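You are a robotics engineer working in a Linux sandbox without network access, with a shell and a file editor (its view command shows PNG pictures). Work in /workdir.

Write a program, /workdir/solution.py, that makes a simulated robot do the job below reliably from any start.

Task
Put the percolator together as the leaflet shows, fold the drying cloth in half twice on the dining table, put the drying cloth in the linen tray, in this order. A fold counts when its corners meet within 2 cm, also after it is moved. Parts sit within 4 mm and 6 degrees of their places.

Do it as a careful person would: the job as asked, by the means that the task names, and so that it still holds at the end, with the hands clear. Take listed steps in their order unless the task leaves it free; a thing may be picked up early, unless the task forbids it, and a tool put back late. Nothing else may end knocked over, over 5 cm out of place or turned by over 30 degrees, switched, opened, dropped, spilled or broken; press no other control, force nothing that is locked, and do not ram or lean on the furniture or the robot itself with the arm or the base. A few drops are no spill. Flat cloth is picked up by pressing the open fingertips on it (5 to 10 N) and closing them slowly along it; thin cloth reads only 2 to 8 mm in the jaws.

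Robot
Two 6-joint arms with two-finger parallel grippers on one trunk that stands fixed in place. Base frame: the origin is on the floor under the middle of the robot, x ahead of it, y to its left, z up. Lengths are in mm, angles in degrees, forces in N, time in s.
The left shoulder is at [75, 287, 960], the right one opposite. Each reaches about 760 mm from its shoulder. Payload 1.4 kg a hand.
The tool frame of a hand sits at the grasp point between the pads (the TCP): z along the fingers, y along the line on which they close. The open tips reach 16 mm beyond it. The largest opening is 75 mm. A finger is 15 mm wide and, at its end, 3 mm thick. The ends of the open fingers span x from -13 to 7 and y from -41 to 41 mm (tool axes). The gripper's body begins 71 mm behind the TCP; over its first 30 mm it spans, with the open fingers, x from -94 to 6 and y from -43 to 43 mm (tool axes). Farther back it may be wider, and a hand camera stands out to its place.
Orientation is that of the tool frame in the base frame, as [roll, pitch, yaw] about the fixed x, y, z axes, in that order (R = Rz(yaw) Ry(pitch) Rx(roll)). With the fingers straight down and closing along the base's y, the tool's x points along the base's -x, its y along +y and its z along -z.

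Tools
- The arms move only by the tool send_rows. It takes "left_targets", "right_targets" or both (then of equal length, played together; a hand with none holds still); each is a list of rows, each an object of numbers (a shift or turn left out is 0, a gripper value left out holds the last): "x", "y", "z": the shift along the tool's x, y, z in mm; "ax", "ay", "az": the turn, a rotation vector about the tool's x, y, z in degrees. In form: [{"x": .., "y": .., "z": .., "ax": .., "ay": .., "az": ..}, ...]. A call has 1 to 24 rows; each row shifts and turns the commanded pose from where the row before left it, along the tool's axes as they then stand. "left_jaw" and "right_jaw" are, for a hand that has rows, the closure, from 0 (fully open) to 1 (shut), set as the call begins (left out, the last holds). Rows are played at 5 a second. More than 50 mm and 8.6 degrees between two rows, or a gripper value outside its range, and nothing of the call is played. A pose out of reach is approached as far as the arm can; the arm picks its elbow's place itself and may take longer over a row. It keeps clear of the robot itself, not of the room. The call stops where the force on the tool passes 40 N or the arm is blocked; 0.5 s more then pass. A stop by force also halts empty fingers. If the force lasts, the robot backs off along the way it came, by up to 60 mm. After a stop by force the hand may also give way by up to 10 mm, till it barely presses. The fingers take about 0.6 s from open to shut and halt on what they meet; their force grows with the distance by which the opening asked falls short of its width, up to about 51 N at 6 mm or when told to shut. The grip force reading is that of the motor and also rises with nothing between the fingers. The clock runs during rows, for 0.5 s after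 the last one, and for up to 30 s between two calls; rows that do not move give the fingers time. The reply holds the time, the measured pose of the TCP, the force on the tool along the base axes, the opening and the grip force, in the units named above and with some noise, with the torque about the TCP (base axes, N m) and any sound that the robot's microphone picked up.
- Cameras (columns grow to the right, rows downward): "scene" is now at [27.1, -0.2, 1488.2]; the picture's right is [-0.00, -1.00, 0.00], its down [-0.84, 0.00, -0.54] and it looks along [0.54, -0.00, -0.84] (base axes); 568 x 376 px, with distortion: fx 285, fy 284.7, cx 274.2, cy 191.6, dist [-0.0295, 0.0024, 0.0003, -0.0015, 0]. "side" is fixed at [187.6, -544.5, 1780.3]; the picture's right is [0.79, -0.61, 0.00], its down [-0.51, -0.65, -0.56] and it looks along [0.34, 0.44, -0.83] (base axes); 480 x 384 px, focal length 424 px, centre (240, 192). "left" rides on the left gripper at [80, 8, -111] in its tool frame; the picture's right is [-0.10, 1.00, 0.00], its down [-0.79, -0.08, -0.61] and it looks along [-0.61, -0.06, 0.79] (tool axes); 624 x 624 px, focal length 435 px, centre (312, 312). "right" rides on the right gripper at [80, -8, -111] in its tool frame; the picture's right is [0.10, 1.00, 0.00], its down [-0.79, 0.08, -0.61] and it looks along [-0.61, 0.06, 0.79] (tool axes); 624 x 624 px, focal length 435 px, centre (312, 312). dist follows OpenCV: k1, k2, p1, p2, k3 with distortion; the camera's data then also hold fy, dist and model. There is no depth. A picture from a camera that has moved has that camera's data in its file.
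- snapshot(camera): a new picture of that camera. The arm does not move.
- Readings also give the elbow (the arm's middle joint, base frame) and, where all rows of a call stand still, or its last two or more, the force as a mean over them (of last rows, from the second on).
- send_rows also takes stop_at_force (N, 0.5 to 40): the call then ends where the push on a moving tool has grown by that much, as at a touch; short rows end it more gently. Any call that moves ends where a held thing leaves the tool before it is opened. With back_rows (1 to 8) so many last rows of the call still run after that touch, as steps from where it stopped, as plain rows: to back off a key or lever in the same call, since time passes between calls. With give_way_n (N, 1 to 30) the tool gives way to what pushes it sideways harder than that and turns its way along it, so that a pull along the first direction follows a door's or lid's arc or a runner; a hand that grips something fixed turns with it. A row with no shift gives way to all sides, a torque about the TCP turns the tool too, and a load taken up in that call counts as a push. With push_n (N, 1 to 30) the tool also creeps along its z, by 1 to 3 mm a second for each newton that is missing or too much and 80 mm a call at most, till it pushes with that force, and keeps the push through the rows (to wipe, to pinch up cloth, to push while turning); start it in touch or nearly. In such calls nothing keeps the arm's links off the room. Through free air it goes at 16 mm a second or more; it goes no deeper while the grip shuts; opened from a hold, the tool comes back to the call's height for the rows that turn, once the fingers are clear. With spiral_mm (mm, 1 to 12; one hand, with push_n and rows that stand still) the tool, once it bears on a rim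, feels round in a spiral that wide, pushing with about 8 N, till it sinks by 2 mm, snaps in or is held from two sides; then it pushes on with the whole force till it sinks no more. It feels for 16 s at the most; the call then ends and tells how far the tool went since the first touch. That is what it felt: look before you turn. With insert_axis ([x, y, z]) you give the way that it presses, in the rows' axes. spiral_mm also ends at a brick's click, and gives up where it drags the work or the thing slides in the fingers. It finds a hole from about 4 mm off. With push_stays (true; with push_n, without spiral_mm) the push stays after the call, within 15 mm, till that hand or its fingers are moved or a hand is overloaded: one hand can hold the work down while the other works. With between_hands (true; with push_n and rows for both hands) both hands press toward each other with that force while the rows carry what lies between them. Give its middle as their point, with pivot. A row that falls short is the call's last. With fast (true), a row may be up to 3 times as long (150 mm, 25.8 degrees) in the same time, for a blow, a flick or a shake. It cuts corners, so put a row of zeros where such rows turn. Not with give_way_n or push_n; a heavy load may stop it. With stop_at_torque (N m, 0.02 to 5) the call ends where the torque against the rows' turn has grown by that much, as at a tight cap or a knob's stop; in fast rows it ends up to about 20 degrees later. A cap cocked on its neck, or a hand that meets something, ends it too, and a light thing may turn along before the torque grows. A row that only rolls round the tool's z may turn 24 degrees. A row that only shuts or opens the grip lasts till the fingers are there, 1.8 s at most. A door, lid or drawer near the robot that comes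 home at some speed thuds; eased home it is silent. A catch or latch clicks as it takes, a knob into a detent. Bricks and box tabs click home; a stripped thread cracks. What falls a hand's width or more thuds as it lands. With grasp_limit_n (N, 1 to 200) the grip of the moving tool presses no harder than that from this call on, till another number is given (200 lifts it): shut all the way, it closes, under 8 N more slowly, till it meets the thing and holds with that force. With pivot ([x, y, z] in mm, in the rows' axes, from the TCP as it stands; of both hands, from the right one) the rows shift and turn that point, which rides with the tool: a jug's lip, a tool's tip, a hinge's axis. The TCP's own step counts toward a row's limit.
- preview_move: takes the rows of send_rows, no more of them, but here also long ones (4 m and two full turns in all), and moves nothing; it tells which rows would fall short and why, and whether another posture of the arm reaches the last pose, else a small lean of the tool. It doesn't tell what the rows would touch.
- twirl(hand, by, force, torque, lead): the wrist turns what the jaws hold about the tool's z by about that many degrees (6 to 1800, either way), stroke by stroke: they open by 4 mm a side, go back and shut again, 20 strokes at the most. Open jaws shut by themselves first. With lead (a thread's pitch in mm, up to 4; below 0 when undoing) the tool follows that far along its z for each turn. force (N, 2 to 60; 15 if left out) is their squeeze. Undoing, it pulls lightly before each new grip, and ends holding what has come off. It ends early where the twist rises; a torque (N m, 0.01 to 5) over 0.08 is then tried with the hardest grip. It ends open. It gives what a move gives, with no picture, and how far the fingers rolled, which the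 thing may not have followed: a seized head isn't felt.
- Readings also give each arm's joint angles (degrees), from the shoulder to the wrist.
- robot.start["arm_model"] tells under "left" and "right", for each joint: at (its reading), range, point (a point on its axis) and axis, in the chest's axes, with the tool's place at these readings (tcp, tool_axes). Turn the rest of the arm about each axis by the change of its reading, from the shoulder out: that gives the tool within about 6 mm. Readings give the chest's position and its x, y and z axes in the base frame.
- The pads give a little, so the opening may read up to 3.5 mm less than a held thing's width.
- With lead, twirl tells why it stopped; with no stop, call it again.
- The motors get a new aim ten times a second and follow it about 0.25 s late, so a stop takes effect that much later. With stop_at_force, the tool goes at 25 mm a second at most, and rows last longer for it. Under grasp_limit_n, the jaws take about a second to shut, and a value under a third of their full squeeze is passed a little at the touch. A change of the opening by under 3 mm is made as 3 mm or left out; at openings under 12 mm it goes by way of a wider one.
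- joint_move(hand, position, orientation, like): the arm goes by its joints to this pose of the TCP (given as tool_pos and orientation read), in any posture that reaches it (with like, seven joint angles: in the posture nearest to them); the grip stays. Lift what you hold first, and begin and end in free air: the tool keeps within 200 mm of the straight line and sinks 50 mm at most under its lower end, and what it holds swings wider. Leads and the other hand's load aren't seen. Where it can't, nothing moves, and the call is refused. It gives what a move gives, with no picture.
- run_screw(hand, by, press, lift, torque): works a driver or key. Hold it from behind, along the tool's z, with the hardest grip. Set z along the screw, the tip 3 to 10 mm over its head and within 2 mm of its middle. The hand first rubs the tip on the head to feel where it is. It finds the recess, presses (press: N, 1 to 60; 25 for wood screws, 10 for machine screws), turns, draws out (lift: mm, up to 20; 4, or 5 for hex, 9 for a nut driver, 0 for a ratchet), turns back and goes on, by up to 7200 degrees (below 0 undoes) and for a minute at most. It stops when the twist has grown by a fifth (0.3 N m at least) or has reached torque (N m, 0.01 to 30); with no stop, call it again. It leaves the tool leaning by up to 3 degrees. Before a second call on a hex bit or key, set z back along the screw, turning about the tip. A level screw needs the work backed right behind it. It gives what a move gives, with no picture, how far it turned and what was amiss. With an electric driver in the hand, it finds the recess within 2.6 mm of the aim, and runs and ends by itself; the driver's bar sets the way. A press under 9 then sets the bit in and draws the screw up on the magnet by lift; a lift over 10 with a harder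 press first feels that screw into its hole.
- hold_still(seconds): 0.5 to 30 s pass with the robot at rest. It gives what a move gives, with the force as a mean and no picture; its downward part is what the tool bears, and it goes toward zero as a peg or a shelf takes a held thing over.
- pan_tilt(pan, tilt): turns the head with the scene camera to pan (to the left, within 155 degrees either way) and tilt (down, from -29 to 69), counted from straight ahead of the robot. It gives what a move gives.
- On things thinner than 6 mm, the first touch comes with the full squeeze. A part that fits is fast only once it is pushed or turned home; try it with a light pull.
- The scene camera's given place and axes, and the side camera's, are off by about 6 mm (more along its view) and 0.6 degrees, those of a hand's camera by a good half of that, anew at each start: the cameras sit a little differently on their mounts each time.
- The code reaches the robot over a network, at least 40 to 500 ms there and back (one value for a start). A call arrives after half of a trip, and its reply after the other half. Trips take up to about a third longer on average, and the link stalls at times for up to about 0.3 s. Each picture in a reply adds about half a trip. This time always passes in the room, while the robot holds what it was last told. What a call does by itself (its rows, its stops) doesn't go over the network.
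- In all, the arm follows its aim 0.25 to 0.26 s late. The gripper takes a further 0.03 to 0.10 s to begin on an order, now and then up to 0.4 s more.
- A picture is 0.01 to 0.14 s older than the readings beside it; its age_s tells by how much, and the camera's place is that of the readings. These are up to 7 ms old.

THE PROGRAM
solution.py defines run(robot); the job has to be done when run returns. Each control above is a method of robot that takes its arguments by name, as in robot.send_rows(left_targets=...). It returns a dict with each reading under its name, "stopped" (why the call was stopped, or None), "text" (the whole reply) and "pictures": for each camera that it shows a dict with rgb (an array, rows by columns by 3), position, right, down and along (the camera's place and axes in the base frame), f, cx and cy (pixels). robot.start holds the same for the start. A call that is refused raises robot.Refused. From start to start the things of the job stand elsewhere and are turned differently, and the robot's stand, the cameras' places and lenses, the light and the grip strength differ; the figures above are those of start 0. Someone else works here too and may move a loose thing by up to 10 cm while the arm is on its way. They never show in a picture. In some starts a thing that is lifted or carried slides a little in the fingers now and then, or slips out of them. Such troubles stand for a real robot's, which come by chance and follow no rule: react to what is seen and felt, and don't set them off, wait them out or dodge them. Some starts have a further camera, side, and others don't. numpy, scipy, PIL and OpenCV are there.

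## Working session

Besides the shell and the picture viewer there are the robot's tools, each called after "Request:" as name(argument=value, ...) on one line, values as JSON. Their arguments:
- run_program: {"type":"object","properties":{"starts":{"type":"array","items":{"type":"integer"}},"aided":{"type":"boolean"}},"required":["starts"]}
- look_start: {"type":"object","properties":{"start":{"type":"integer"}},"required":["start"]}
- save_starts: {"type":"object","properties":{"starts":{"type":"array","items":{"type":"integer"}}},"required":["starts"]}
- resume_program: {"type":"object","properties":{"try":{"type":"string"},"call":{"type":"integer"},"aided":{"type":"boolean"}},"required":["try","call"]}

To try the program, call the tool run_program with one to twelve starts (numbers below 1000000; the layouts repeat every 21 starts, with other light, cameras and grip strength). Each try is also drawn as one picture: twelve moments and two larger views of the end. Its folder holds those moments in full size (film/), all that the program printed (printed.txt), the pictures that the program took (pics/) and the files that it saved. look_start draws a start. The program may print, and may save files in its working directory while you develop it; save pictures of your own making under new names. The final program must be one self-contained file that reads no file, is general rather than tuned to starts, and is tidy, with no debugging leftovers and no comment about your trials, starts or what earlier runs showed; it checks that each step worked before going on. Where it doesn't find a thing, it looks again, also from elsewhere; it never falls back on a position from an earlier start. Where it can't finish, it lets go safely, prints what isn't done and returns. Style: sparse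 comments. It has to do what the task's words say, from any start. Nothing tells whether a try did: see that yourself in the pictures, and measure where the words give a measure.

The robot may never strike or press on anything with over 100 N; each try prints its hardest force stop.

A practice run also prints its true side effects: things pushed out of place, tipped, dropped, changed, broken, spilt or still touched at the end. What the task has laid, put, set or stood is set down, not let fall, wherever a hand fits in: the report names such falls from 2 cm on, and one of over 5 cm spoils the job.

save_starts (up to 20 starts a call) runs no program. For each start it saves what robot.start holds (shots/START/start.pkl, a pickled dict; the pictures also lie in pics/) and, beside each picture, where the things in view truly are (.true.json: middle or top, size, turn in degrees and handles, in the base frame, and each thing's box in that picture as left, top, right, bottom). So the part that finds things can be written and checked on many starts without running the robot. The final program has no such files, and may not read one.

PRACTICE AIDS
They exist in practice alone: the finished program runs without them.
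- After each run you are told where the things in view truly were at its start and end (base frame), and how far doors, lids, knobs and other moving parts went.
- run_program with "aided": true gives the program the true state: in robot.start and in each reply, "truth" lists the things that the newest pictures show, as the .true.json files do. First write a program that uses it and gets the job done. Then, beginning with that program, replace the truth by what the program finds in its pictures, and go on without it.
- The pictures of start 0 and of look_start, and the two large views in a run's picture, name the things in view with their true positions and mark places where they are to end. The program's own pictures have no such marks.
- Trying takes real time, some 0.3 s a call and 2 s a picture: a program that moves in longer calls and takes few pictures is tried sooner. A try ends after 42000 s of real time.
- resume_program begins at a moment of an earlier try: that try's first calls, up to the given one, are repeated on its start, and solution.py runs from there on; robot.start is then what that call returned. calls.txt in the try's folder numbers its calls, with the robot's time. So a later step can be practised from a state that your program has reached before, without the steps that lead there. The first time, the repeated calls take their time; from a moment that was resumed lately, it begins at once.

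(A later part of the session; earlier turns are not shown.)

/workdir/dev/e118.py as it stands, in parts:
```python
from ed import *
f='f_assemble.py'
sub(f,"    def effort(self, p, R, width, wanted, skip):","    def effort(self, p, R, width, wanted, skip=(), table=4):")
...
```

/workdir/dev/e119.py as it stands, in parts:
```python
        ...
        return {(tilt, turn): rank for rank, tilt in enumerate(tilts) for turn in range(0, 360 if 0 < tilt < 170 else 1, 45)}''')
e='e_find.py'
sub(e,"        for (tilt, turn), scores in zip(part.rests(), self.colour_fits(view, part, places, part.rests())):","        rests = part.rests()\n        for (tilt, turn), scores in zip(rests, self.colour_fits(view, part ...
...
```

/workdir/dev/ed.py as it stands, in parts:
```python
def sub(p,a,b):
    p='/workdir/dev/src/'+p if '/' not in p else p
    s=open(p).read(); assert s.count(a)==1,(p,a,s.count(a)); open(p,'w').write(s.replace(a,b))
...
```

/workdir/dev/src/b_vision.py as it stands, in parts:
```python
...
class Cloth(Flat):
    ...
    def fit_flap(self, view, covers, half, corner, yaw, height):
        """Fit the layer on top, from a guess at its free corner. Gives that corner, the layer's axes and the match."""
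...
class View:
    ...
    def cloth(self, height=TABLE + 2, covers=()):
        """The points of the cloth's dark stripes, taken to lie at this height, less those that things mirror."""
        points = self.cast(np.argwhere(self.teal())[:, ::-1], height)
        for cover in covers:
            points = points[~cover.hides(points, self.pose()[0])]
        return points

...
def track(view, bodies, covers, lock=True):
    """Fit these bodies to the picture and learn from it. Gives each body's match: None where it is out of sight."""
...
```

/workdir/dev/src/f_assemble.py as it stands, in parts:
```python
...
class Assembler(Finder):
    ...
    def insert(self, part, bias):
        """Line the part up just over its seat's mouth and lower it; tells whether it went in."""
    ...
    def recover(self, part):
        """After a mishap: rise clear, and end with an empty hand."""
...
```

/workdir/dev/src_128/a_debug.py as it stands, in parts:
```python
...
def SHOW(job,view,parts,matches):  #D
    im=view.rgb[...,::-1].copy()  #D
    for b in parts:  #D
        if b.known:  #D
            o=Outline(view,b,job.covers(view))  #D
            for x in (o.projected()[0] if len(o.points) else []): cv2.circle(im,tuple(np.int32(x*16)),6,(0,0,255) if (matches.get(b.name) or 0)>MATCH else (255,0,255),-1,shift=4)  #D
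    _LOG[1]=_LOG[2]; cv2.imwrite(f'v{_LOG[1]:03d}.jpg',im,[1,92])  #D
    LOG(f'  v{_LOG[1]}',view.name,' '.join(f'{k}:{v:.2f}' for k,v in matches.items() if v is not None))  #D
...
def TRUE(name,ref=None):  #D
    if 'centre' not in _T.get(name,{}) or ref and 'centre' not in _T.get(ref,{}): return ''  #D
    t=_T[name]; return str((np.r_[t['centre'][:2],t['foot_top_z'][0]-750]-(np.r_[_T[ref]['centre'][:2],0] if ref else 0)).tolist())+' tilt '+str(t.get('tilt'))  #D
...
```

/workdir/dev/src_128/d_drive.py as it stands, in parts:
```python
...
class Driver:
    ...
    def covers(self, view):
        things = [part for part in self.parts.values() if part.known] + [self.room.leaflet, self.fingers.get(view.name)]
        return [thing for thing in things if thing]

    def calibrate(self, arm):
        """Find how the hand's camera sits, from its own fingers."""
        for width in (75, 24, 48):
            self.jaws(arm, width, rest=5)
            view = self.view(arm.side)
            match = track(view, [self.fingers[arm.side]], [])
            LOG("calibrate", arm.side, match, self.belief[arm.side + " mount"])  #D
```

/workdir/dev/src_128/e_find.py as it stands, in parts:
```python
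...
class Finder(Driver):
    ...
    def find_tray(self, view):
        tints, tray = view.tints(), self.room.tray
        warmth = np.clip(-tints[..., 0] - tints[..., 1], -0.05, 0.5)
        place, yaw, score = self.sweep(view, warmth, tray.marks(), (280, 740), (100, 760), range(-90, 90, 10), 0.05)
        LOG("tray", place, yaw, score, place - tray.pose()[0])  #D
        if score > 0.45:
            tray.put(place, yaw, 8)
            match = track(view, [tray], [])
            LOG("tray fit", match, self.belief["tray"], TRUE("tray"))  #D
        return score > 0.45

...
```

```bash
cd /workdir && cat dev/src/g_fold.py
```

```text
class Folder(Assembler):
    """Folds the cloth with both hands and lays it in the tray."""

    def reach(self, goals, step=22.0, **options):
        """Fingertips to their places, straight and in step; a hand leans where it must."""
        ends = {arm: arm.reading_for(*arm.stance(*goal)) for arm, goal in goals.items()}
        count, paths = max(len(between(arm.aim, end, step)) for arm, end in ends.items()), {}
        for arm, end in ends.items():
            p, R = map(np.array, zip(*between(arm.aim, end, step, count=count)))
            poses = [arm.aim, *zip(*arm.stance(p + 16 * R[..., 2], R, arm.chain))]
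            paths[arm] = [pose for a, b in zip(poses, poses[1:]) for pose in between(a, b, 45, 8.3)]
        return self.play(paths, **options)

    def press(self, arms, drop, force):
        """Lower the fingertips by drop and press them down, without tilting the hands."""
        paths = {}
        for arm in arms:
            (shift, turn), touch = arm.lead(-force * UP), (arm.aim[0] - drop * UP, arm.aim[1])
            paths[arm] = between(arm.aim, touch, 7) + between(touch, (touch[0] + shift, turn @ touch[1]), 20, count=3)
        self.play(paths, rest=2)

    def squeeze(self, arms, width, rest, **options):
        closures = {arm.side + "_jaw": float(1 - width / 75) for arm in arms}
        return self.play({arm: [] for arm in arms}, rest, **closures, **options)

    def outlooks(self):
        """Pictures of the whole table, from more and more places."""
        for arm in self.arms.values():
            self.park(arm)
        yield self.view("scene")
        if "side" in self.robot.start["pictures"]:
            yield self.view("side")
        for pan, tilt in ((25, 55), (-10, 50), (5, 60)):
            self.take(self.robot.pan_tilt(pan=pan, tilt=tilt))
            self.belief.loosen(["scene"], [1, 1, 1] + [0.2 * DEG] * 3)
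            yield self.view("scene")

    def find_cloth(self):
        tray_seen = cloth_seen = False
        for view in self.outlooks():
            tray_seen = tray_seen or self.find_furniture(view)
            points = view.cloth()
            points = points[(np.abs(points - [450, 50, TABLE]) < [320, 480, 10]).all(1)]
            if len(points) > 1500 and not cloth_seen:
                points = points[norm(points - np.median(points, 0)) < 290]
                middle, size, yaw = cv2.minAreaRect(np.float32(points[:, :2]))
                self.cloth.put(middle, (yaw + 90 * (size[0] > size[1]) + 90) % 180 - 90, 8)
                self.cloth.fit(view, self.covers(view))
                cloth_seen = (np.abs(np.sort(size) - 2 * Cloth.HALF) < 45).all()
                LOG("cloth", len(points), middle, size, self.belief["cloth"])  #D
            if tray_seen and cloth_seen:
                return
        raise Trouble("the tray was not found" if cloth_seen else "the cloth was not found lying flat")

    def sight_cloth(self, arm):
        """Look at the cloth, which must still be where it was."""
        view = self.view(arm.side)
        match = self.cloth.fit(view, self.covers(view))
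        strays = self.cloth.strays(view, self.room.standing())
        LOG("  cloth", arm.side, match, strays, self.belief["cloth"][:2], self.belief["cloth"][2] / DEG)  #D
        SHOW(self, view, [self.cloth], {"cloth": match})  #D
        if match < 0.4 or strays > 0.02:
            raise Trouble("the cloth is not where it was")
        return view

    def pinch_stance(self, arm):
        """How far from the middle this hand pinches the cloth, and its tool axes there."""
        p, R = self.cloth.pose()
        spans, swings, leans = grid(np.arange(156, 105, -8), np.arange(-10, 11, 5), np.arange(-15, 16, 5)).reshape(-1, 3).T
        axes = facing(heading(R[:, 1]) + swings, leans)
        tips = p - arm.mirror * spans[:, None] * R[:, 1]
        q, miss = arm.solve(tips - 16 * axes[..., 2] + np.reshape([0, 20, 45], (3, 1, 1)) * UP, axes)
        gap = self.room.clearance(arm, q, 62, table=50).min(0)
        cost = 200 * (miss.max(0) > 0.5) + 5 * np.maximum(12 - gap, 0) + 0.3 * (156 - spans) + 3.2 * np.abs(swings) + 0.5 * np.abs(leans)
        if arm.side == "left" and PAR("lean", 0): cost += 9 * np.abs(leans - PAR("lean", 0))  #D
        k = cost.argmin()
        LOG("pinch", arm.side, spans[k], swings[k], leans[k], gap[k], cost[k])  #D
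        return spans[k], axes[k]

    def require_hold(self, *arms, least=1.2):
        if not all(least < arm.width < 2.7 * least for arm in arms):
            raise Trouble("the fingers do not hold the cloth")

    def pinch(self):
        """Both hands take up the cloth by its middle line."""
        hands, cloth, stances = (self.left, self.right), self.cloth, {}

        def goals(height, ahead=2.5):
            return {arm: (cloth.at(ahead, -arm.mirror * span, height), R) for arm, (span, R) in stances.items()}

        self.squeeze(hands, 52, 2)
        self.travel(self.left, *self.left.stance(cloth.at(40, 0, 200), facing(-20, 10)))
        self.sight_cloth(self.left)
        for arm in hands:
            stances[arm] = self.pinch_stance(arm)
            self.travel(arm, *arm.stance(*goals(130)[arm]))
            self.sight_cloth(arm)
        self.reach(goals(18), 15, rest=2)
        for arm in hands:
            self.sight_cloth(arm)
        for arm in hands:
            self.settle(arm, *arm.stance(*goals(18)[arm]))
        self.press(hands, 18, 11)
        LOG("pressed", *[((arm.tip() - cloth.at(0, -arm.mirror * stances[arm][0], 0)) @ cloth.pose()[1], arm.force[2], "tilt", round(arm.pose()[1][2, 1] / DEG, 1)) for arm in hands])  #D
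        for left, right in ((46, 36), (36, 21), (21, 21)):
            self.play({arm: [] for arm in hands}, 2, left_jaw=1 - left / 75, right_jaw=1 - right / 75)
        self.squeeze(hands, 0, 6, grasp_limit_n=40)
        LOG("pinched", *[(arm.tip() - goals(0)[arm][0], arm.width) for arm in hands])  #D
        self.lean = np.arcsin(self.left.pose()[1][:, 2] @ cloth.pose()[1][:, 1]) / DEG
        flanks = [length for arm in hands for length in cloth.flanks(self.view(arm.side), arm.tip(), np.arange(4, 66))]
        CORNERS(self, "pinched", False); LOG("flanks", np.array(flanks), self.lean)  #D
        if PAR("redo", 0): _PAR["redo"] -= 1; flanks = [0]  #D
        if min(flanks) < 109 or max(flanks) > 126 or not all(1.2 < arm.width < 3.3 for arm in hands):
            self.smooth(goals)
            raise Trouble("the cloth has not risen in one ridge")

    def smooth(self, goals):
        """Undo the pinches, and draw one half of the cloth outward till it lies flat again."""
        hands, side = (self.left, self.right), -1 if self.cloth.at(0, 0, 0)[0] > 400 else 1
        for width in (21, 41, 62, 75):
            self.squeeze(hands, width, 2)
        self.reach(goals(55), 15)
        self.reach(goals(55, 90 * side), left_jaw=0.8, right_jaw=0.8)
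        self.reach(goals(18, 90 * side), rest=2)
        self.press(hands, 18, 6)
        for shift, step in ((55 * side * self.cloth.pose()[1][:, 0], 8), (60 * UP, 20)):
            self.play({arm: between(arm.aim, (arm.aim[0] + shift, arm.aim[1]), step) for arm in hands})

    def fold_once(self):
        """Lift the cloth by its middle and lay it down toward the robot. The left hand keeps its hold."""
        hands = self.left, self.right
        middle, axes = self.cloth.pose()
        holds = {arm: ((arm.tip() - middle) @ axes[:, 1] - 3 * arm.mirror, axes.T @ arm.pose()[1]) for arm in hands}
        crease = np.array([max(345, self.room.leaflet.foot[0] - 300), np.clip(self.parts["pot"].at()[1] + 309, middle[1] - 10, middle[1] + 45), TABLE])
        way = [(middle + 35 * UP, axes, 0), (middle + 140 * UP, axes, 0), (crease + [170, 0, 140], EYE, 0), (crease + [125, 0, 105], EYE, 15),
               (crease + [25, 0, 16], EYE, 30), (crease + 9 * UP, EYE, 30), (crease + 6 * UP, EYE, 30)]
        for place, R, roll in way:
            rolls = {self.left: EYE, self.right: rot([0, -roll * DEG, 0])}
            self.reach({arm: (place + span * R[:, 1], rolls[arm] @ R @ tool) for arm, (span, tool) in holds.items()}, 25)
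            self.require_hold(*hands)
        self.jaws(self.right, 19, rest=5)
        self.nudge(self.right, -50 * self.right.pose()[1][:, 2])
        self.travel(self.right, np.array([250, self.right.tip()[1] - 250, 1000.0]), facing(0, 10))
        PICS(self, "strip", "left", look=False)  #D

    def turn(self):
        """The left hand lifts its end of the strip and turns it over like a page."""
        hold = self.left.tip() * [1, 1, 0] + TABLE * UP
        for shift, yaw, pitch in (([10, 0, 100], 80, 0), ([40, 0, 175], 20, 0), ([70, -20, 180], -50, 0),
                                  ([85, -40, 175], -100, 0), ([85, -40, 183], -100, 20)):
            self.reach({self.left: (hold + shift, facing(yaw, pitch + self.lean))}, 25)
            self.require_hold(self.left)

    def find_flap(self, view, half, guess, height, yaw=0.0, within=60):
        """The free corner of the layer on top, and axes: outward across the stripes, and along them to the crease."""
        xs, ys = guess[:2, None] + [-within, within + 1]
        corner, yaw, score = self.sweep(view, np.float32(view.teal()), self.cloth.flap_marks(half, height), xs, ys, yaw + np.arange(-20, 21, 10), 0.1)
        LOG("flap", corner, yaw, score)  #D
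        if score < 0.55:
            raise Trouble("the cloth does not lie as it should")
        corner, axes, match = self.cloth.fit_flap(view, self.covers(view), half, corner, yaw, height)
        SHOW(self, view, [self.cloth], {"cloth": match})  #D
        return corner, axes

    def held_corner(self):
        """Where the corner stands out of the right hand's jaws, in their plane, from the fingertips."""
        view, (_, R), tip = self.view("left"), self.right.pose(), self.right.tip()
        offsets = grid(np.arange(-20, 70, 0.5), [0], np.arange(-60, 30, 0.5))[:, 0]
        pixels = view.project(tip + offsets @ R.T)
        teal = np.uint8((sample(np.float32(view.teal()), pixels) > 0.5) & view.shows(pixels, 0))
        points = offsets[cv2.morphologyEx(teal, cv2.MORPH_OPEN, np.ones((3, 3))) > 0]
        return points[(points @ [0.7, 0, -0.7]).argmax()] if len(points) > 200 else np.zeros(3)

    def lay(self, corner, axes, held, steps):
        """Both hands carry their end of the strip over the other end; gives the right hand's last goal."""
        yaw = heading(axes[:, 1])
        for l_place, pitch, roll, r_place, tip, turn in steps:
            R = rot(axes @ [-tip, turn, 0] * DEG) @ facing(yaw - 22, 90, -90)
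            goal = corner + axes @ r_place - R @ held * [1, 1, 0], R
            self.reach({self.left: (corner + axes @ l_place, rot(-roll * DEG * axes[:, 1]) @ facing(yaw - 180, pitch + self.lean)), self.right: goal}, 20)
        return goal

    def take_corners(self, corner, axes):
        """The right hand clamps the two corners that hang from the left, and shows them to the left hand's camera."""
        left, right, R = self.left, self.right, facing(80, 63)
        hang, place = (left.tip(), left.pose()[1]), left.tip() + [0, -54, -84]
        steps = [([-70, 188, 178], 25, 10, [-15, 155, 100], 15, 55), ([-85, 180, 165], 30, 10, [-22, 150, 105], 35, 0)]
        self.jaws(right, 75)
        self.travel(right, *right.stance(place - 90 * level(80) + 10 * UP, R))
        for _ in range(3):
            self.reach({right: (place, R)}, 10)
            self.settle(right, *right.stance(place, R))
            self.jaws(right, 30, rest=2)
            self.jaws(right, 0, rest=6, grasp_limit_n=40)
            change = np.array([-10, 0, 15])
            if right.width > 1.2:
                self.lay(corner, axes, np.zeros(3), steps)
                held = self.held_corner()
                CORNERS(self, "held", False); LOG("held", held, right.width, *[(c + self.off - right.tip()) @ right.pose()[1] for c in _T.get("cloth", {}).get("own_corners", [])[2:]])  #D
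                if 12 < held[0] < 46 and -48 < held[2] < -5:
                    return held - 0.5 * np.clip(held - [24, 0, -19], -9, 9)
                change = held - [27, 0, -22] if held[0] > 12 else np.array([-22, 0, 0])
                self.lay(corner, axes, np.zeros(3), steps[:1])
                self.reach({left: hang, right: (place, R)}, 20)
            self.jaws(right, 75)
            place = place + R @ change
            self.reach({right: (place - 70 * level(80), R)}, 15)
        raise Trouble("the hanging corners could not be taken")

    def fold_again(self):
        left, right = self.left, self.right
        self.turn()
        corner, axes = self.find_flap(self.view("scene"), 1, left.tip() + [5, -200, 0], 3)
        CORNERS(self, "turned", False); LOG("lying", corner, heading(axes[:, 1]), "hang", np.mean(_T["cloth"]["own_corners"][2:], 0) + self.off - left.tip() if "cloth" in _T else "")  #D
        KEEP(self, "turned")  #D
        if PAR("stop", 0) == 2: raise SystemExit  #D
        held, yaw = self.take_corners(corner, axes), heading(axes[:, 1])
        goal = self.lay(corner + axes @ [-7, -1, 0], axes, held,
                        [([-107, 165, 135], 28, 35, [0, 122, 112], 35, 10), ([-112, 110, 100], 28, 45, [0, 66, 88], 35, 20),
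                         ([-112, 65, 50], 28, 45, [0, 20, 42], 35, 22), ([-112, 45, 22], 28, 45, [0, 0, 18], 35, 22)])
        self.require_hold(left, right)
        self.jaws(left, 20, rest=5)
        self.nudge(left, axes @ [-15, 0, 30], step=15)
        self.reach({left: (corner + axes @ [-40, 150, 150], facing(yaw - 180, 0))}, left_jaw=0.0)
        self.settle(right, *right.stance(*goal), within=1.5, tries=2)
        PICS(self, "left off", "left", look=False)  #D
        self.jaws(right, 12, rest=5)
        self.nudge(right, 3 * UP - 36 * level(yaw - 23), step=8)
        LOG("gap", self.room.clearance(right, right.q, table=50), corner - self.parts["pot"].at())  #D
        self.reach({right: (right.tip() + 20 * UP, right.pose()[1])})
        LOG("gap", self.room.clearance(right, right.q, table=50))  #D
        self.reach({right: (corner + axes @ [-40, -10, 90], facing(60, 50, -45))})
        self.flap = corner, axes

    def measure_pack(self):
        """Check the folded cloth from above; gives the length from its corners to the second crease."""
        arm, (corner, axes) = self.left, self.flap
        for _ in range(3):
            if norm(arm.tip() - corner - axes @ [-40, 150, 150]) > 15:
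                self.travel(arm, *arm.stance(corner + axes @ [-40, 150, 150], facing(heading(axes[:, 1]) - 180, 0)))
            view = self.view("left")
            points = (view.cloth(TABLE + 6) - corner) @ axes
            points = points[norm(points - [-70, 95, 0]) < 260]
            if len(points) < 2000:
                raise Trouble("the folded cloth is not where it was")
            shift = axes @ np.r_[points[np.argsort(points @ [1, -1, 0])[-60:-10], :2].mean(0) + [2, 3], 0]
            corner = corner + shift
            LOG("pack shift", shift)  #D
            if norm(shift) < 35:
                break
        self.flap = corner, axes = self.find_flap(view, -1, corner, 7, heading(axes[:, 0]), 12)
        across, along, _ = ((view.cloth(TABLE + 6) - corner) @ axes).T
        band = along[(np.abs(across + 35) < 30) & (np.abs(along - 100) < 160)]
        first, length = np.percentile(band, [0.2, 99.8])
        CORNERS(self, "folded", False); LOG("length", first, length, np.percentile(across[np.abs(along - 20) < 40], [0.2, 99.8]), heading(axes[:, 1]))  #D
        if first < -30 or not 165 < length < 212:
            raise Trouble("the corners of the cloth do not meet")
        return length

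    def overlap(self):
        """How far the cloth reaches in between the left hand's fingers."""
        view, offsets = self.view("left"), grid([-35], np.arange(-26, 26, 0.5), np.arange(-75, 20, 0.5))[0]
        teal = sample(np.float32(view.teal()), view.project(self.left.tip() + offsets @ self.left.pose()[1].T)) > 0.5
        return np.max(-offsets[cv2.morphologyEx(np.uint8(teal), cv2.MORPH_OPEN, np.ones((5, 5))) > 0, 2], initial=0)

    def scoop(self):
        """The right hand pins the cloth while the left slices a finger under the second crease; tells whether it got a hold."""
        left, right, length = self.left, self.right, self.measure_pack()
        corner, axes = self.flap
        edge, yaw = corner + axes @ [-35, length, 0], heading(axes[:, 1]) - 180

        def lower_tip(depth, height, side=0, width=55):
            """The flattest stance that is clear of the tray, with the lower fingertip this far under the crease."""
            R = facing(yaw, np.arange(60.0, 44.0, -3.0), -90)
            tips = edge + axes @ [side, -depth, height] + width / 2 * R[..., 1] * np.sign(R[:, 2:, 1])
            k = np.argmax(np.r_[self.room.clearance(left, left.solve(tips - 16 * R[..., 2], R)[0], width, table=30)[:-1] > 4, True])
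            return tips[k], R[k]

        start = [lower_tip(-12, height) for height in (8, 0)]
        self.jaws(left, 55, rest=1)
        self.travel(left, *left.stance(start[1][0] + 50 * UP, start[1][1]))
        pin = edge + axes @ [-25, -92, 24], facing(70, 45, -90)
        self.jaws(right, 0, rest=1)
        self.travel(right, *right.stance(pin[0] + 20 * UP, pin[1]))
        self.reach({right: pin, left: start[0]}, 10)
        self.settle(right, *right.stance(*pin), within=2, tries=2)
        self.press([right], 16, 6)
        depth = 46
        for least in (36, 36, 32):
            self.reach({left: lower_tip(-12, -5)}, 4)
            for k, reached in enumerate(np.linspace(4, depth, 5)):
                self.reach({left: lower_tip(reached, -5, -45 * (k % 2))}, 6)
            overlap = self.overlap()
            CORNERS(self, "scooped", False); LOG("  at", overlap, (left.tip() - lower_tip(depth, 0)[0]) @ axes, left.force, (right.tip() - corner) @ axes, right.force, np.arccos(-left.pose()[1][2, 2]) / DEG)  #D
            if overlap > least:
                for width in (32, 24, 16, 8, 3):
                    self.reach({left: lower_tip(depth - 4 + 0.25 * (55 - width), 0.55 * (55 - width) - 5, 0, width)}, 30,
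                               left_jaw=1 - width / 75 if width > 3 else 1.0, grasp_limit_n=40)
                self.jaws(left, 0, rest=4)
                PICS(self, "gripped", "left", look=False); LOG("  grip", left.width)  #D
                if 3.2 < left.width < 8.6:
                    break
            self.reach({left: lower_tip(depth - 15, 12)}, 10, left_jaw=1 - 55 / 75)
            self.reach({left: start[0]}, 10)
            depth += np.clip(45 - overlap, 1, 6)
        self.nudge(right, axes @ [0, -20, 60], step=15)
        if left.width > 8.6:
            self.nudge(left, axes @ [0, 10, 60], step=15)
            self.travel(right, *right.stance(corner + axes @ [-40, -10, 90], facing(60, 50, -45)))
            return False
        self.park(right)
        self.reach({left: (left.tip() * [1, 1, 0] + (TABLE + 70) * UP, facing(yaw, 55, -90))})
        PICS(self, "lifted", "scene", look=False)  #D
        self.require_hold(left, least=3.2)
        return True

    def in_tray(self, ahead, aside, height, yaw, pitch, spin=-90):
        """A goal for the fingertips that counts from the middle of the tray, ahead along its length."""
        middle, axes = self.room.tray.pose()
        turn = (heading(axes[:, 0]) + 90) % 180 - 90
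        return middle + rot(UP * turn * DEG) @ [ahead, aside, height], facing(turn + yaw, pitch, spin)

    def carry(self):
        """Draw the cloth over the rim and round into the tray, its corners trailing."""
        arm = self.left
        self.reach({arm: (self.in_tray(-15, -110, 100, 0, 0)[0], facing(heading(arm.pose()[1][:, 2]), 50, -90))})
        way = (25, -50, 85, -75, 45), (20, 0, 55, -60, 45), (-5, 38, 45, -35, 45), (-40, 54, 25, 0, 45)
        for _ in range(2):
            for goal in way:
                self.require_hold(arm, least=3.2)
                self.reach({arm: self.in_tray(*goal)})
            if not self.tray_has_moved():
                break
            LOG("TROUBLE tray moved")  #D
            self.nudge(arm, 45 * UP)
        self.put_down()

    def put_down(self):
        """The upper finger pins the cloth to the tray's floor while the lower one swings out from under it."""
        arm = self.left
        for width, pitch, height in ((0, 30, 13), (12, 15, 12), (22, 4, 10), (34, 0, 10), (46, 0, 10), (58, 0, 10)):
            self.reach({arm: self.in_tray(-52 - width / 2, 54, height, 4, pitch)}, 10, left_jaw=1 - width / 75)
            LOG("  down", (arm.tip() - self.room.tray.pose()[0]) @ self.in_tray(0, 0, 0, 0, 180, 0)[1], arm.force, arm.width)  #D
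        self.nudge(arm, 70 * UP, step=12)
        self.reach({arm: self.in_tray(-50, 0, 160, 0, 0, 0)}, left_jaw=0.0)
        C = PICS(self, "RESULT", "left", look=False); LOG("in tray", (C.mean(0) + self.off - self.room.tray.pose()[0]) @ self.in_tray(0, 0, 0, 0, 180, 0)[1] if C is not None else "", _T.get("cloth", {}).get("top_z"))  #D

    def check_stowed(self):
        for view in self.outlooks():
            if self.find_tray(view):
                middle, axes = self.room.tray.pose()
                points = (view.cloth(TABLE + 15, self.room.standing()) - middle) @ axes
                beyond = (np.abs(points[:, :2]) - Tray.HALF).max(1)
                LOG("stowed", np.sum(beyond < 0), np.sum((beyond > 0) & (beyond < 120)), np.percentile(beyond[beyond < 120], [98, 99.5]), self.follow_stack(view))  #D
                if np.sum(beyond < 0) > 300 + 20 * np.sum((beyond > 5) & (beyond < 120)):
                    return
        raise Trouble("the cloth was not seen lying in the tray")

    def release_cloth(self):
        """Bring down what the fingers hold of the cloth, open them and draw them away."""
        holding = [arm for arm in self.arms.values() if 1.2 < arm.width < 13 and not arm.load]
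        if holding:
            drop = min(arm.tip()[2] - TABLE - 18 - 30 * (self.room.distance(arm.tip() * [1, 1, 0] + (TABLE + 20) * UP) < 40) for arm in holding)
            if drop > 12:
                self.play({arm: between(arm.aim, (arm.aim[0] - drop * UP, arm.aim[1]), 20) for arm in holding}, stop_at_force=15)
        for arm in self.arms.values():
            if arm in holding:
                self.jaws(arm, 62 if arm.pose()[1][2, 2] < -0.9 else 20, rest=5)
            if arm in holding or arm.tip()[2] < TABLE + 60:
                self.nudge(arm, 20 * UP - 35 * arm.pose()[1][:, 2], step=15)
                self.nudge(arm, 40 * UP)

    def fold(self):
        for left_over in range(4, -1, -1):
            self.find_cloth()
            self.off = (self.cloth.at(0, 0, 0) - np.mean(_T["cloth"]["own_corners"], 0)) * [1, 1, 0] if "cloth" in _T else 0; C0 = np.mean(_T["cloth"]["own_corners"], 0) if "cloth" in _T else 0; KEEP(self, "flat")  #D
            try:
                self.pinch()
                self.off = (self.cloth.at(0, 0, 0) - C0) * [1, 1, 0]  #D
                self.fold_once()
                break
            except Trouble as trouble:
                LOG("TROUBLE", trouble)  #D
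                if not left_over:
                    raise trouble
                self.release_cloth()
        if PAR("stop", 0) == 1: raise Trouble("stop")  #D
        self.fold_again()
        KEEP(self, "folded")  #D

    def stow(self):
        self.park(self.left)
        self.find_tray(self.view("scene"))
        if not any(self.scoop() for _ in range(3)):
            raise Trouble("no finger got under the folded cloth")
        KEEP(self, "scooped")  #D
        self.carry()
        self.check_stowed()
```

```bash
cd /workdir/dev && cat > /tmp/e1.py <<'EOF'
import sys; sys.path.insert(0,'/workdir/dev')
from ed import *
sub('d_drive.py','''            match = track(view, [self.fingers[arm.side]], [])
            LOG("calibrate", arm.side, match, self.belief[arm.side + " mount"])  #D
''','''            track(view, [self.fingers[arm.side]], [])
            LOG("calibrate", arm.side, self.belief[arm.side + " mount"])  #D
''')
sub('e_find.py','''            match = track(view, [tray], [])
            LOG("tray fit", match, self.belief["tray"], TRUE("tray"))  #D
''','''            track(view, [tray], [])
            LOG("tray fit", self.belief["tray"], TRUE("tray"))  #D
''')
sub('g_fold.py','''        corner, axes, match = self.cloth.fit_flap(view, self.covers(view), half, corner, yaw, height)
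        SHOW(self, view, [self.cloth], {"cloth": match})  #D
''','''        corner, axes, _ = self.cloth.fit_flap(view, self.covers(view), half, corner, yaw, height)
        SHOW(self, view, [self.cloth], {"cloth": _})  #D
''')
sub('f_assemble.py','''            except Trouble as trouble:
                LOG("TROUBLE", trouble)  #D
                self.recover(part)''','''            except Trouble:
                LOG("TROUBLE", __import__("sys").exc_info()[1])  #D
                self.recover(part)''')
EOF
python3 /tmp/e1.py; cat src/b_vision.py | head -330
```

```text
class Shape:
    """A body of revolution: its section (radius, height), the corners that show as rims, the sides as outlines."""

    GRAIN = 4

    def __init__(self, section, rims, sides):
        self.section, self.rims, self.sides = np.array(section, float), rims, sides
        self.radius, self.height = self.section.max(0)
        solid = np.zeros((int(self.height + 20) * self.GRAIN, int(self.radius + 10) * self.GRAIN), np.uint8)
        cv2.fillPoly(solid, [np.int32((self.section + [0, 10]) * self.GRAIN * 16)], 1, shift=4)
        self.field = np.float32(distance_transform_edt(1 - solid) - distance_transform_edt(solid)) / self.GRAIN

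    def distance(self, points):
        r, z = np.hypot(points[..., 0], points[..., 1]), points[..., 2] + 10
        column = np.minimum(r * self.GRAIN + 0.5, self.field.shape[1] - 1).astype(int)
        row = np.clip(z * self.GRAIN + 0.5, 0, len(self.field) - 1).astype(int)
        return self.field[row, column] + np.maximum(np.hypot(r - column / self.GRAIN, z - row / self.GRAIN) - 0.2, 0)

    def depth(self, rise, height):
        """How far the lowest point lies under the axis at this height; rise is the axis' upward part."""
        (r, z), rise = self.section.T, np.asarray(rise)[..., None]
        return (r * np.sqrt(np.maximum(1 - rise ** 2, 0)) - (z - height) * rise).max(-1)

    def marks(self, tilt=0.0, turn=0.0):
        """Points on the body, with sign 1, and on the table before and beside it, with sign -1."""
        outline, middle, R = polyline(self.section, 0.5), self.height / 2, facing(turn, 180 - tilt)
        weights, turns = np.cumsum(outline[:, 0]), level(np.arange(48) * 137.5)
        r, z = outline[np.searchsorted(weights, (np.arange(48) + 0.5) / 48 * weights[-1])].T
        body = (0.85 * r[:, None] * turns + (z[:, None] - middle) * UP) @ R.T + self.depth(R[2, 2], middle) * UP
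        ring = (1.15 * max(self.radius, middle * bool(tilt)) + 6) * level(np.linspace(65, 295, 16))
        return np.vstack([body, ring]), np.r_[np.ones(48), -np.ones(16)]

    def edges(self, eye, step):
        """Points and tangents of the edges for a camera at eye."""
        reach, toward = np.hypot(eye[0], eye[1]) + 1e-6, np.arctan2(eye[1], eye[0])
        slopes, found = np.diff(self.section, axis=0), []
        for k in self.rims:
            r, z = self.section[abs(k)]
            angles = np.linspace(0, 2 * np.pi, max(12, int(2 * np.pi * r / step)), endpoint=False)
            if k < 0:
                lit = [dz * (reach * np.cos(angles - toward) - r) - dr * (eye[2] - z) for dr, dz in slopes[-k - 1:-k + 1]]
                angles = angles[lit[0] * lit[1] < 0]
            found += [(r, z, a, 0, 0, 1) for a in angles]
        for k in self.sides:
            (r, z), (dr, dz) = self.section[k], slopes[k]
            graze, count = (r + dr / dz * (eye[2] - z)) / reach, max(1, int(np.hypot(dr, dz) / step))
            if abs(graze) < 1:
                found += [(r + t * dr, z + t * dz, toward + side * np.arccos(graze), dr, dz, 0)
                          for t in (np.arange(count) + 0.5) / count for side in (-1, 1)]
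        r, z, a, dr, dz, da = np.array(found).T
        c, s = np.cos(a), np.sin(a)
        return np.c_[r * c, r * s, z], unit(np.c_[dr * c - da * s, dr * s + da * c, dz])

    def hides(self, points, eye):
        rays, middle, size = unit(eye - points), UP * self.height / 2, np.hypot(self.radius, self.height / 2)
        along = ((middle - points) * rays).sum(1)
        near = (norm(points + along[:, None] * rays - middle) < size) & (along > -size) & (along < norm(eye - points))
        steps = np.maximum(along[near, None] + np.arange(-size, size, 1.2), 0.9)
        near[near] = (self.distance(points[near, None] + steps[..., None] * rays[near, None]) < -0.3).any(1)
        return near


SHAPES = {
    "pot": Shape([(0, 0), (47.1, 0), (47.1, 114.8), (44, 114.8), (44, 4), (0, 4)], [1, 2, 3], [1]),
    "stem": Shape([(0, 0), (41.3, 0), (41.6, 2.8), (4.9, 11.5), (4.9, 46), (10.8, 46), (11, 50.3), (4.95, 50.4), (5.05, 127.3),
                   (3.55, 130.7), (0, 130.7)], [1, 2, 5, 6, 9], [2, 3, 5, 7, 8]),
    "spring": Shape([(7, 0), (8.3, 0.4), (8.45, 1), (8.45, 17.4), (7.9, 18.4), (6.9, 19.1), (6.35, 18.6), (6, 17.6), (5.7, 1.3),
                     (7, 0)], [-1, -2, -3, -4, -5, -6, -7], [2]),
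    "cup": Shape([(5.4, 0), (29.1, 0), (29.1, 40), (26, 40), (26, 3), (8.7, 3), (8.7, 38), (5.4, 38), (5.4, 0)], [1, 2, 3, 6, 7], [1]),
    "plate": Shape([(5.35, 0), (29.4, 0), (29.5, 3.15), (11, 3.1), (11, 14.05), (5.35, 14.05), (5.35, 0)], [1, 2, 3, 4, 5], [3]),
    "lid": Shape([(39, 0), (42.2, 0), (42.2, 6.5), (47.2, 6.1), (48, 9.85), (14.37, 32.55), (14.55, 45.95), (10.1, 45.95),
                  (10, 33), (0, 33), (0, 30), (12, 30), (39, 11)], [1, -3, 4, 5, 6, 7], [1, 4, 5]),
    "knob": Shape([(0, 0), (9, 0), (9.85, 1.1), (9.85, 8.3), (14.2, 8.5), (14.8, 11.5), (13.97, 21.8), (9.75, 28.3), (0, 29.5)],
                  [-1, -2, -4, -5, -6, -7], [1, 2, 4, 5, 6]),
}


# Mean and spread of each thing's colour, as View.tints counts it.
TINTS = {
    "table": [(0, 0, -0.1), (0.1, 0.13, 0.45)],
    "pot": [(0.27, 0.32, -0.9), (0.16, 0.13, 0.6)],
    "stem": [(0.13, 0.15, -0.3), (0.08, 0.08, 0.6)],
    "spring": [(-0.36, -0.36, -0.85), (0.16, 0.2, 0.45)],
    "cup": [(0.11, 0.12, -1.2), (0.12, 0.12, 0.5)],
    "plate": [(-0.15, -0.62, -0.4), (0.13, 0.25, 0.6)],
    "lid": [(0.36, 0.4, -0.7), (0.18, 0.15, 0.5)],
    "knob": [(-0.37, -0.54, -0.35), (0.13, 0.22, 0.4)],
}


# Per part that can topple: the tilts at which it comes to rest, the likeliest first; the height and the width at
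# which it is then taken; and the tilt from which it stands up by itself.
Fall = namedtuple("Fall", "rests grip width safe")
FALLS = {
    "stem": Fall((106, 38, 18), 75.0, 9.8, 30.0),
    "spring": Fall((90,), 9.5, 17.2, 18.0),
    "cup": Fall((90, 180), 20.0, 58.0, 25.0),
    "plate": Fall((180,), 1.5, 3.1, 60.0),
    "knob": Fall((93, 60, 175), 15.0, 29.3, 14.0),
}


class Part:
    """One part of the percolator: on the table, riding in a hand or seated on another part."""

    def __init__(self, name, belief):
        self.name, self.belief, self.shape = name, belief, SHAPES[name]
        self.carrier, self.hold, self.frame, self.pivot = None, None, EYE, 0.0
        self.known = self.sure = self.upset = self.toppled = False
        belief.reset(name, 0, np.ones(5))

    @property
    def seated(self):
        return isinstance(self.carrier, Part)

    def put(self, place, spread, carrier=None):
        """Its place counts in the room, or from the foot of the part that carries it."""
        self.carrier, self.frame, self.pivot, self.known, self.toppled = carrier, EYE, 0.0, True, False
        self.belief.reset(self.name, np.r_[place, 0, 0], [spread, spread, 0.1] + [(0.25 if carrier else 0.03) * DEG] * 2)

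    def unseat(self):
        """It stays as it is, but counts as loose."""
        (p, R), self.carrier = self.pose(), None
        self.belief.reset(self.name, np.r_[p, np.cross(UP, R[:, 2])[:2]], [1, 1, 0.5, 0.5 * DEG, 0.5 * DEG])

    def lay(self, place, yaw, tilt, spread):
        """Toppled, with its middle over a place and its top toward yaw. It then counts down, aside and along."""
        self.carrier, self.frame, self.pivot, self.known, self.toppled = None, facing(yaw, 90), self.shape.height / 2, True, True
        middle = place + self.shape.depth(np.cos(tilt * DEG), self.pivot) * UP
        self.belief.reset(self.name, np.r_[middle @ self.frame, 0, (tilt - 90) * DEG], [0.7, spread, spread, 10 * DEG * (tilt < 180), 3 * DEG])

    def loosen(self, spread):
        self.belief.loosen([self.name], spread * np.array([0, 1, 1, DEG, 0] if self.toppled else [1, 1, 0, 0, 0]))

    def rests(self):
        """The tilts and turns in which it may be resting, each with its rank."""
        tilts = [0, *(FALLS[self.name].rests if self.upset and self.name in FALLS else ())]
        return {(tilt, turn): rank for rank, tilt in enumerate(tilts) for turn in range(0, 360 if 0 < tilt < 170 else 1, 24)}

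    def attach(self, arm):
        """From here on its place counts from the TCP, in upright axes with y along the jaws' travel."""
        (p, R), (tool_p, tool_R) = self.pose(), arm.pose()
        ahead = unit(np.cross(tool_R[:, 1], R[:, 2]))
        axis = R[:, 2] if self.name == "knob" else np.cross(ahead, tool_R[:, 1])
        self.carrier, self.frame = arm, tool_R.T @ np.c_[ahead, np.cross(axis, ahead), axis]
        self.pivot, self.hold = (tool_p - p) @ axis, np.r_[(p - tool_p) @ ahead, 0, 0, 0, 0]
        self.belief.reset(self.name, self.hold, np.zeros(5))

    def clamp(self, arm):
        """It rides in a hand that holds its rim by the faces, with its top toward the lower finger."""
        axis = -np.sign(arm.R[2, 1]) * EYE[1]
        self.carrier, self.frame, self.pivot = arm, np.c_[UP, np.cross(axis, UP), axis], FALLS[self.name].grip
        self.belief.reset(self.name, [self.shape.radius, 0, 0, 0, 0], np.zeros(5))

    def anchor(self):
        p, R = self.carrier.pose() if self.carrier else (np.zeros(3), EYE)
        return p + R @ self.frame @ self.belief[self.name][:3], R @ self.frame

    def pose(self):
        p, R = self.anchor()
        R = R @ rot(np.r_[self.belief[self.name][3:], 0])
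        return p - self.pivot * R[:, 2], R

    def at(self, height=0.0):
        p, R = self.pose()
        return p + height * R[:, 2]

    def spot(self):
        """The point of the table under its middle."""
        return self.at(self.shape.height / 2) * [1, 1, 0] + TABLE * UP

    def twist(self):
        own = self.belief.place(self.name, twists(*self.anchor())[:, :5])
        return own + self.carrier.twist() if self.carrier else own

    def edges(self, eye, step):
        return self.shape.edges(eye, step)

    def hides(self, points, eye):
        p, R = self.pose()
        return self.shape.hides((points - p) @ R, (eye - p) @ R)


class Flat:
    """A thing that lies flat on the table."""

    def __init__(self, name, belief):
        self.name, self.belief, self.known = name, belief, False
        belief.reset(name, 0, np.ones(3))

    def put(self, place, yaw, spread):
        self.known = True
        self.belief.reset(self.name, [*place[:2], yaw * DEG], [spread, spread, spread / 250])

    def pose(self):
        x, y, yaw = self.belief[self.name]
        return np.array([x, y, TABLE]), rot(UP * yaw)

    def at(self, *offset):
        p, R = self.pose()
        return p + R @ offset

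    def twist(self):
        return self.belief.place(self.name, twists(self.pose()[0], EYE)[:, [0, 1, 5]])


class Cloth(Flat):
    """The drying cloth, or the part of it that lies on top. Its stripes run along its y; they and its ends are wavy."""

    HALF = np.array([140.5, 201.5])
    STRIPES = np.clip(38.5 * np.arange(8)[:, None] - [152.1, 130.6], -138.7, None)
    WAVE = np.arange(-200, 201, 40), [-2.5, 0, 2.6, 2.4, 2.2, 5.6, 9.1, 7.3, 2.5, 0.6, 3.2]
    BOW = STRIPES.mean(1), [-0.5, 2.3, 7.3, 10.3, 8.6, 6.5, 6, 4.5]
    CORNER = np.array([140.7, -199.3, 0])

    def unwaved(self, x, y):
        return x - np.interp(y + 0.156 * x, *self.WAVE), y - np.interp(x, *self.BOW)

    def dark(self, x, y):
        x, y = self.unwaved(x, y)
        return ((self.STRIPES[:, 0] < x[..., None]) & (x[..., None] < self.STRIPES[:, 1])).any(-1) & (np.abs(y) < self.HALF[1])

    def edges(self, eye, step):
        """Points and tangents round the bands that are being fitted, clockwise."""
        points = []
        for (near, far), ends in itertools.product(self.bands, (-1, 1)):
            side, end = far if ends > 0 else near, ends * self.HALF[1]
            points += [(side, y, 0, -ends, 0) for y in np.arange(-180, 191, 10)]
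            points += [(x, end + np.interp(x, *self.BOW), ends, 0, 0) for x in np.arange(near + 5, far - 4, 3)]
        x, y, *tangents = np.array([point for point in points if self.span[0] < point[1] < self.span[1]]).T
        return np.c_[x + np.interp(y + 0.156 * x, *self.WAVE), y, self.height + 0 * x], np.array(tangents).T

    def align(self, view, covers, prior, mask, errors, bands, span=(-250, 250), height=1.0):
        """Fit these bands to a mask. Gives the share of their edges that are in place."""
        self.bands, self.span, self.height = bands, span, height
        field = np.float32(distance_transform_edt(1 - mask) - distance_transform_edt(mask))
        field -= 0.5 * np.sign(field) + 1.0
        for error in errors:
            outline = Outline(view, self, covers)
            if len(outline.points) < 16:
                return 0.0
            pixels, normals, motion, twist = outline.projected()
            moves = np.einsum("nk,nkt->nt", normals, motion)
            scale = norm(moves[:, :3])
            offsets = sample(field, pixels[None])[0] / scale
            weights = np.sqrt(min(1, 30 / len(pixels)) / (error ** 2 + offsets ** 2))
            self.belief.update(prior, moves * (weights / scale)[:, None] @ twist, offsets * weights)
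        return np.mean(np.abs(offsets) < 2.5)

    def fit(self, view, covers):
        """Fit the open cloth to a picture, by its outline and then by its stripes."""
        teal, hull, prior = view.teal(), np.zeros(view.size[::-1], np.uint8), self.belief.save()
        pixels = np.argwhere(teal)[:, ::-1]
        pixels = pixels[(np.abs((view.cast(pixels) - self.pose()[0]) @ self.pose()[1])[:, :2] < self.HALF + 60).all(1)]
        if len(pixels) < 500:
            return 0.0
        cv2.fillPoly(hull, [cv2.convexHull(np.int32(pixels))], 1)
        self.align(view, covers, prior, hull, (12, 8, 5, 4), [self.STRIPES.ravel()[[0, -1]]])
        match = self.align(view, covers, prior, teal, (3, 2, 1.2, 1.2), self.STRIPES)
        if match < MATCH:
            self.belief.restore(prior)
        return match

    def strays(self, view, covers):
        """The share of the dark stripes in a picture that lies beside the open cloth's place."""
        p, R = self.pose()
        beyond = (np.abs((view.cloth(covers=covers) - p) @ R)[:, :2] - self.HALF).max(1)
        return np.sum((beyond > 18) & (beyond < 110)) / (np.sum(beyond < 110) + 500)

    def flanks(self, view, tip, shifts):
        """How much cloth lies flat on either side of a ridge, by how far the stripes have been drawn in."""
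        p, R = self.pose()
        middle = (tip - p) @ R * [1, 1, 0]
        for side in (-1, 1):
            points = middle + grid(side * np.arange(22, 140, 2), np.arange(-30, 41, 5), [2]).reshape(1, -1, 3)
            pixels = view.project(p + points @ R.T)
            seen = view.shows(pixels, 2) & (sample(view.free(), pixels) > 0.9)
            x, y = np.broadcast_arrays(points[seen, 0] + side * shifts[:, None], points[seen, 1])
            agreement = (self.dark(x, y) == (sample(np.float32(view.teal()), pixels)[seen] > 0.5)).mean(1)
            yield self.HALF[0] - side * middle[0] - shifts[(agreement - 0.0008 * np.abs(shifts - shifts[16])).argmax()]

    def flap_marks(self, half, height):
        """Points round the free corner that lies on top: of the far half (1) after one fold, of the near (-1) after two."""
        points = grid(np.arange(-115, 30, 4), np.arange(-30, 100, 6), [height]).reshape(-1, 3)
        return points, np.where(self.dark(*(half * (points + self.CORNER)).T[:2]), 1.0, -1.0)

    def fit_flap(self, view, covers, half, corner, yaw, height):
        """Fit the layer on top, from a guess at its free corner. Gives that corner, the layer's axes and the match."""
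        self.put(corner - rot(UP * yaw * DEG) @ self.CORNER, yaw + 90 * (1 - half), 6)
        bands = self.STRIPES[4:] if half > 0 else self.STRIPES[:3]
        match = self.align(view, covers, self.belief.save(), view.teal(), (4, 3, 2, 1.2, 1.2), bands,
                           sorted([-250 * half, -105 * half]), height)
        return self.at(*half * self.CORNER), rot(UP * heading(half * self.pose()[1][:, 0]) * DEG), match


class Tray(Flat):
    """The linen tray; its x runs along its length."""

    HALF, WALL, FLOOR, HEIGHT = np.array([135.0, 105.0]), 8.0, 7.0, 30.0

    def ring(self, beyond, height, step):
        x, y = self.HALF + beyond
        return polyline([(x, y, height), (-x, y, height), (-x, -y, height), (x, -y, height), (x, y, height)], step)

    def marks(self):
        rim, outside = self.ring(-self.WALL / 2, self.HEIGHT, 30), self.ring(16, self.HEIGHT / 2, 30)
        return np.vstack([rim, outside]), np.r_[np.ones(len(rim)), -np.ones(len(outside))]

    def edges(self, eye, step):
        points, tangents = [], []
        for axis, sign in itertools.product((0, 1), (-1, 1)):
            out, along, half = sign * EYE[axis], EYE[1 - axis], self.HALF[axis]
            lines = [(half, self.HEIGHT), (half - self.WALL, self.HEIGHT),
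                     (half, 0) if eye @ out > half else (half - self.WALL, self.FLOOR)]
            for (reach, height), t in itertools.product(lines, np.arange(20, self.HALF[1 - axis] - 20, 3 * step)):
                points += [reach * out + height * UP + side * t * along for side in (-1, 1)]
                tangents += [along, along]
        return np.array(points), np.array(tangents)


class Leaflet:
    """The board that leans at the back of the table, given by the middle of its foot."""

    HALF, LENGTH, SLOPE = 210.0, 305.0, np.array([0.515, 0, 0.857])

    def __init__(self, foot, yaw):
        self.foot, self.R = foot, rot(UP * yaw * DEG)
```

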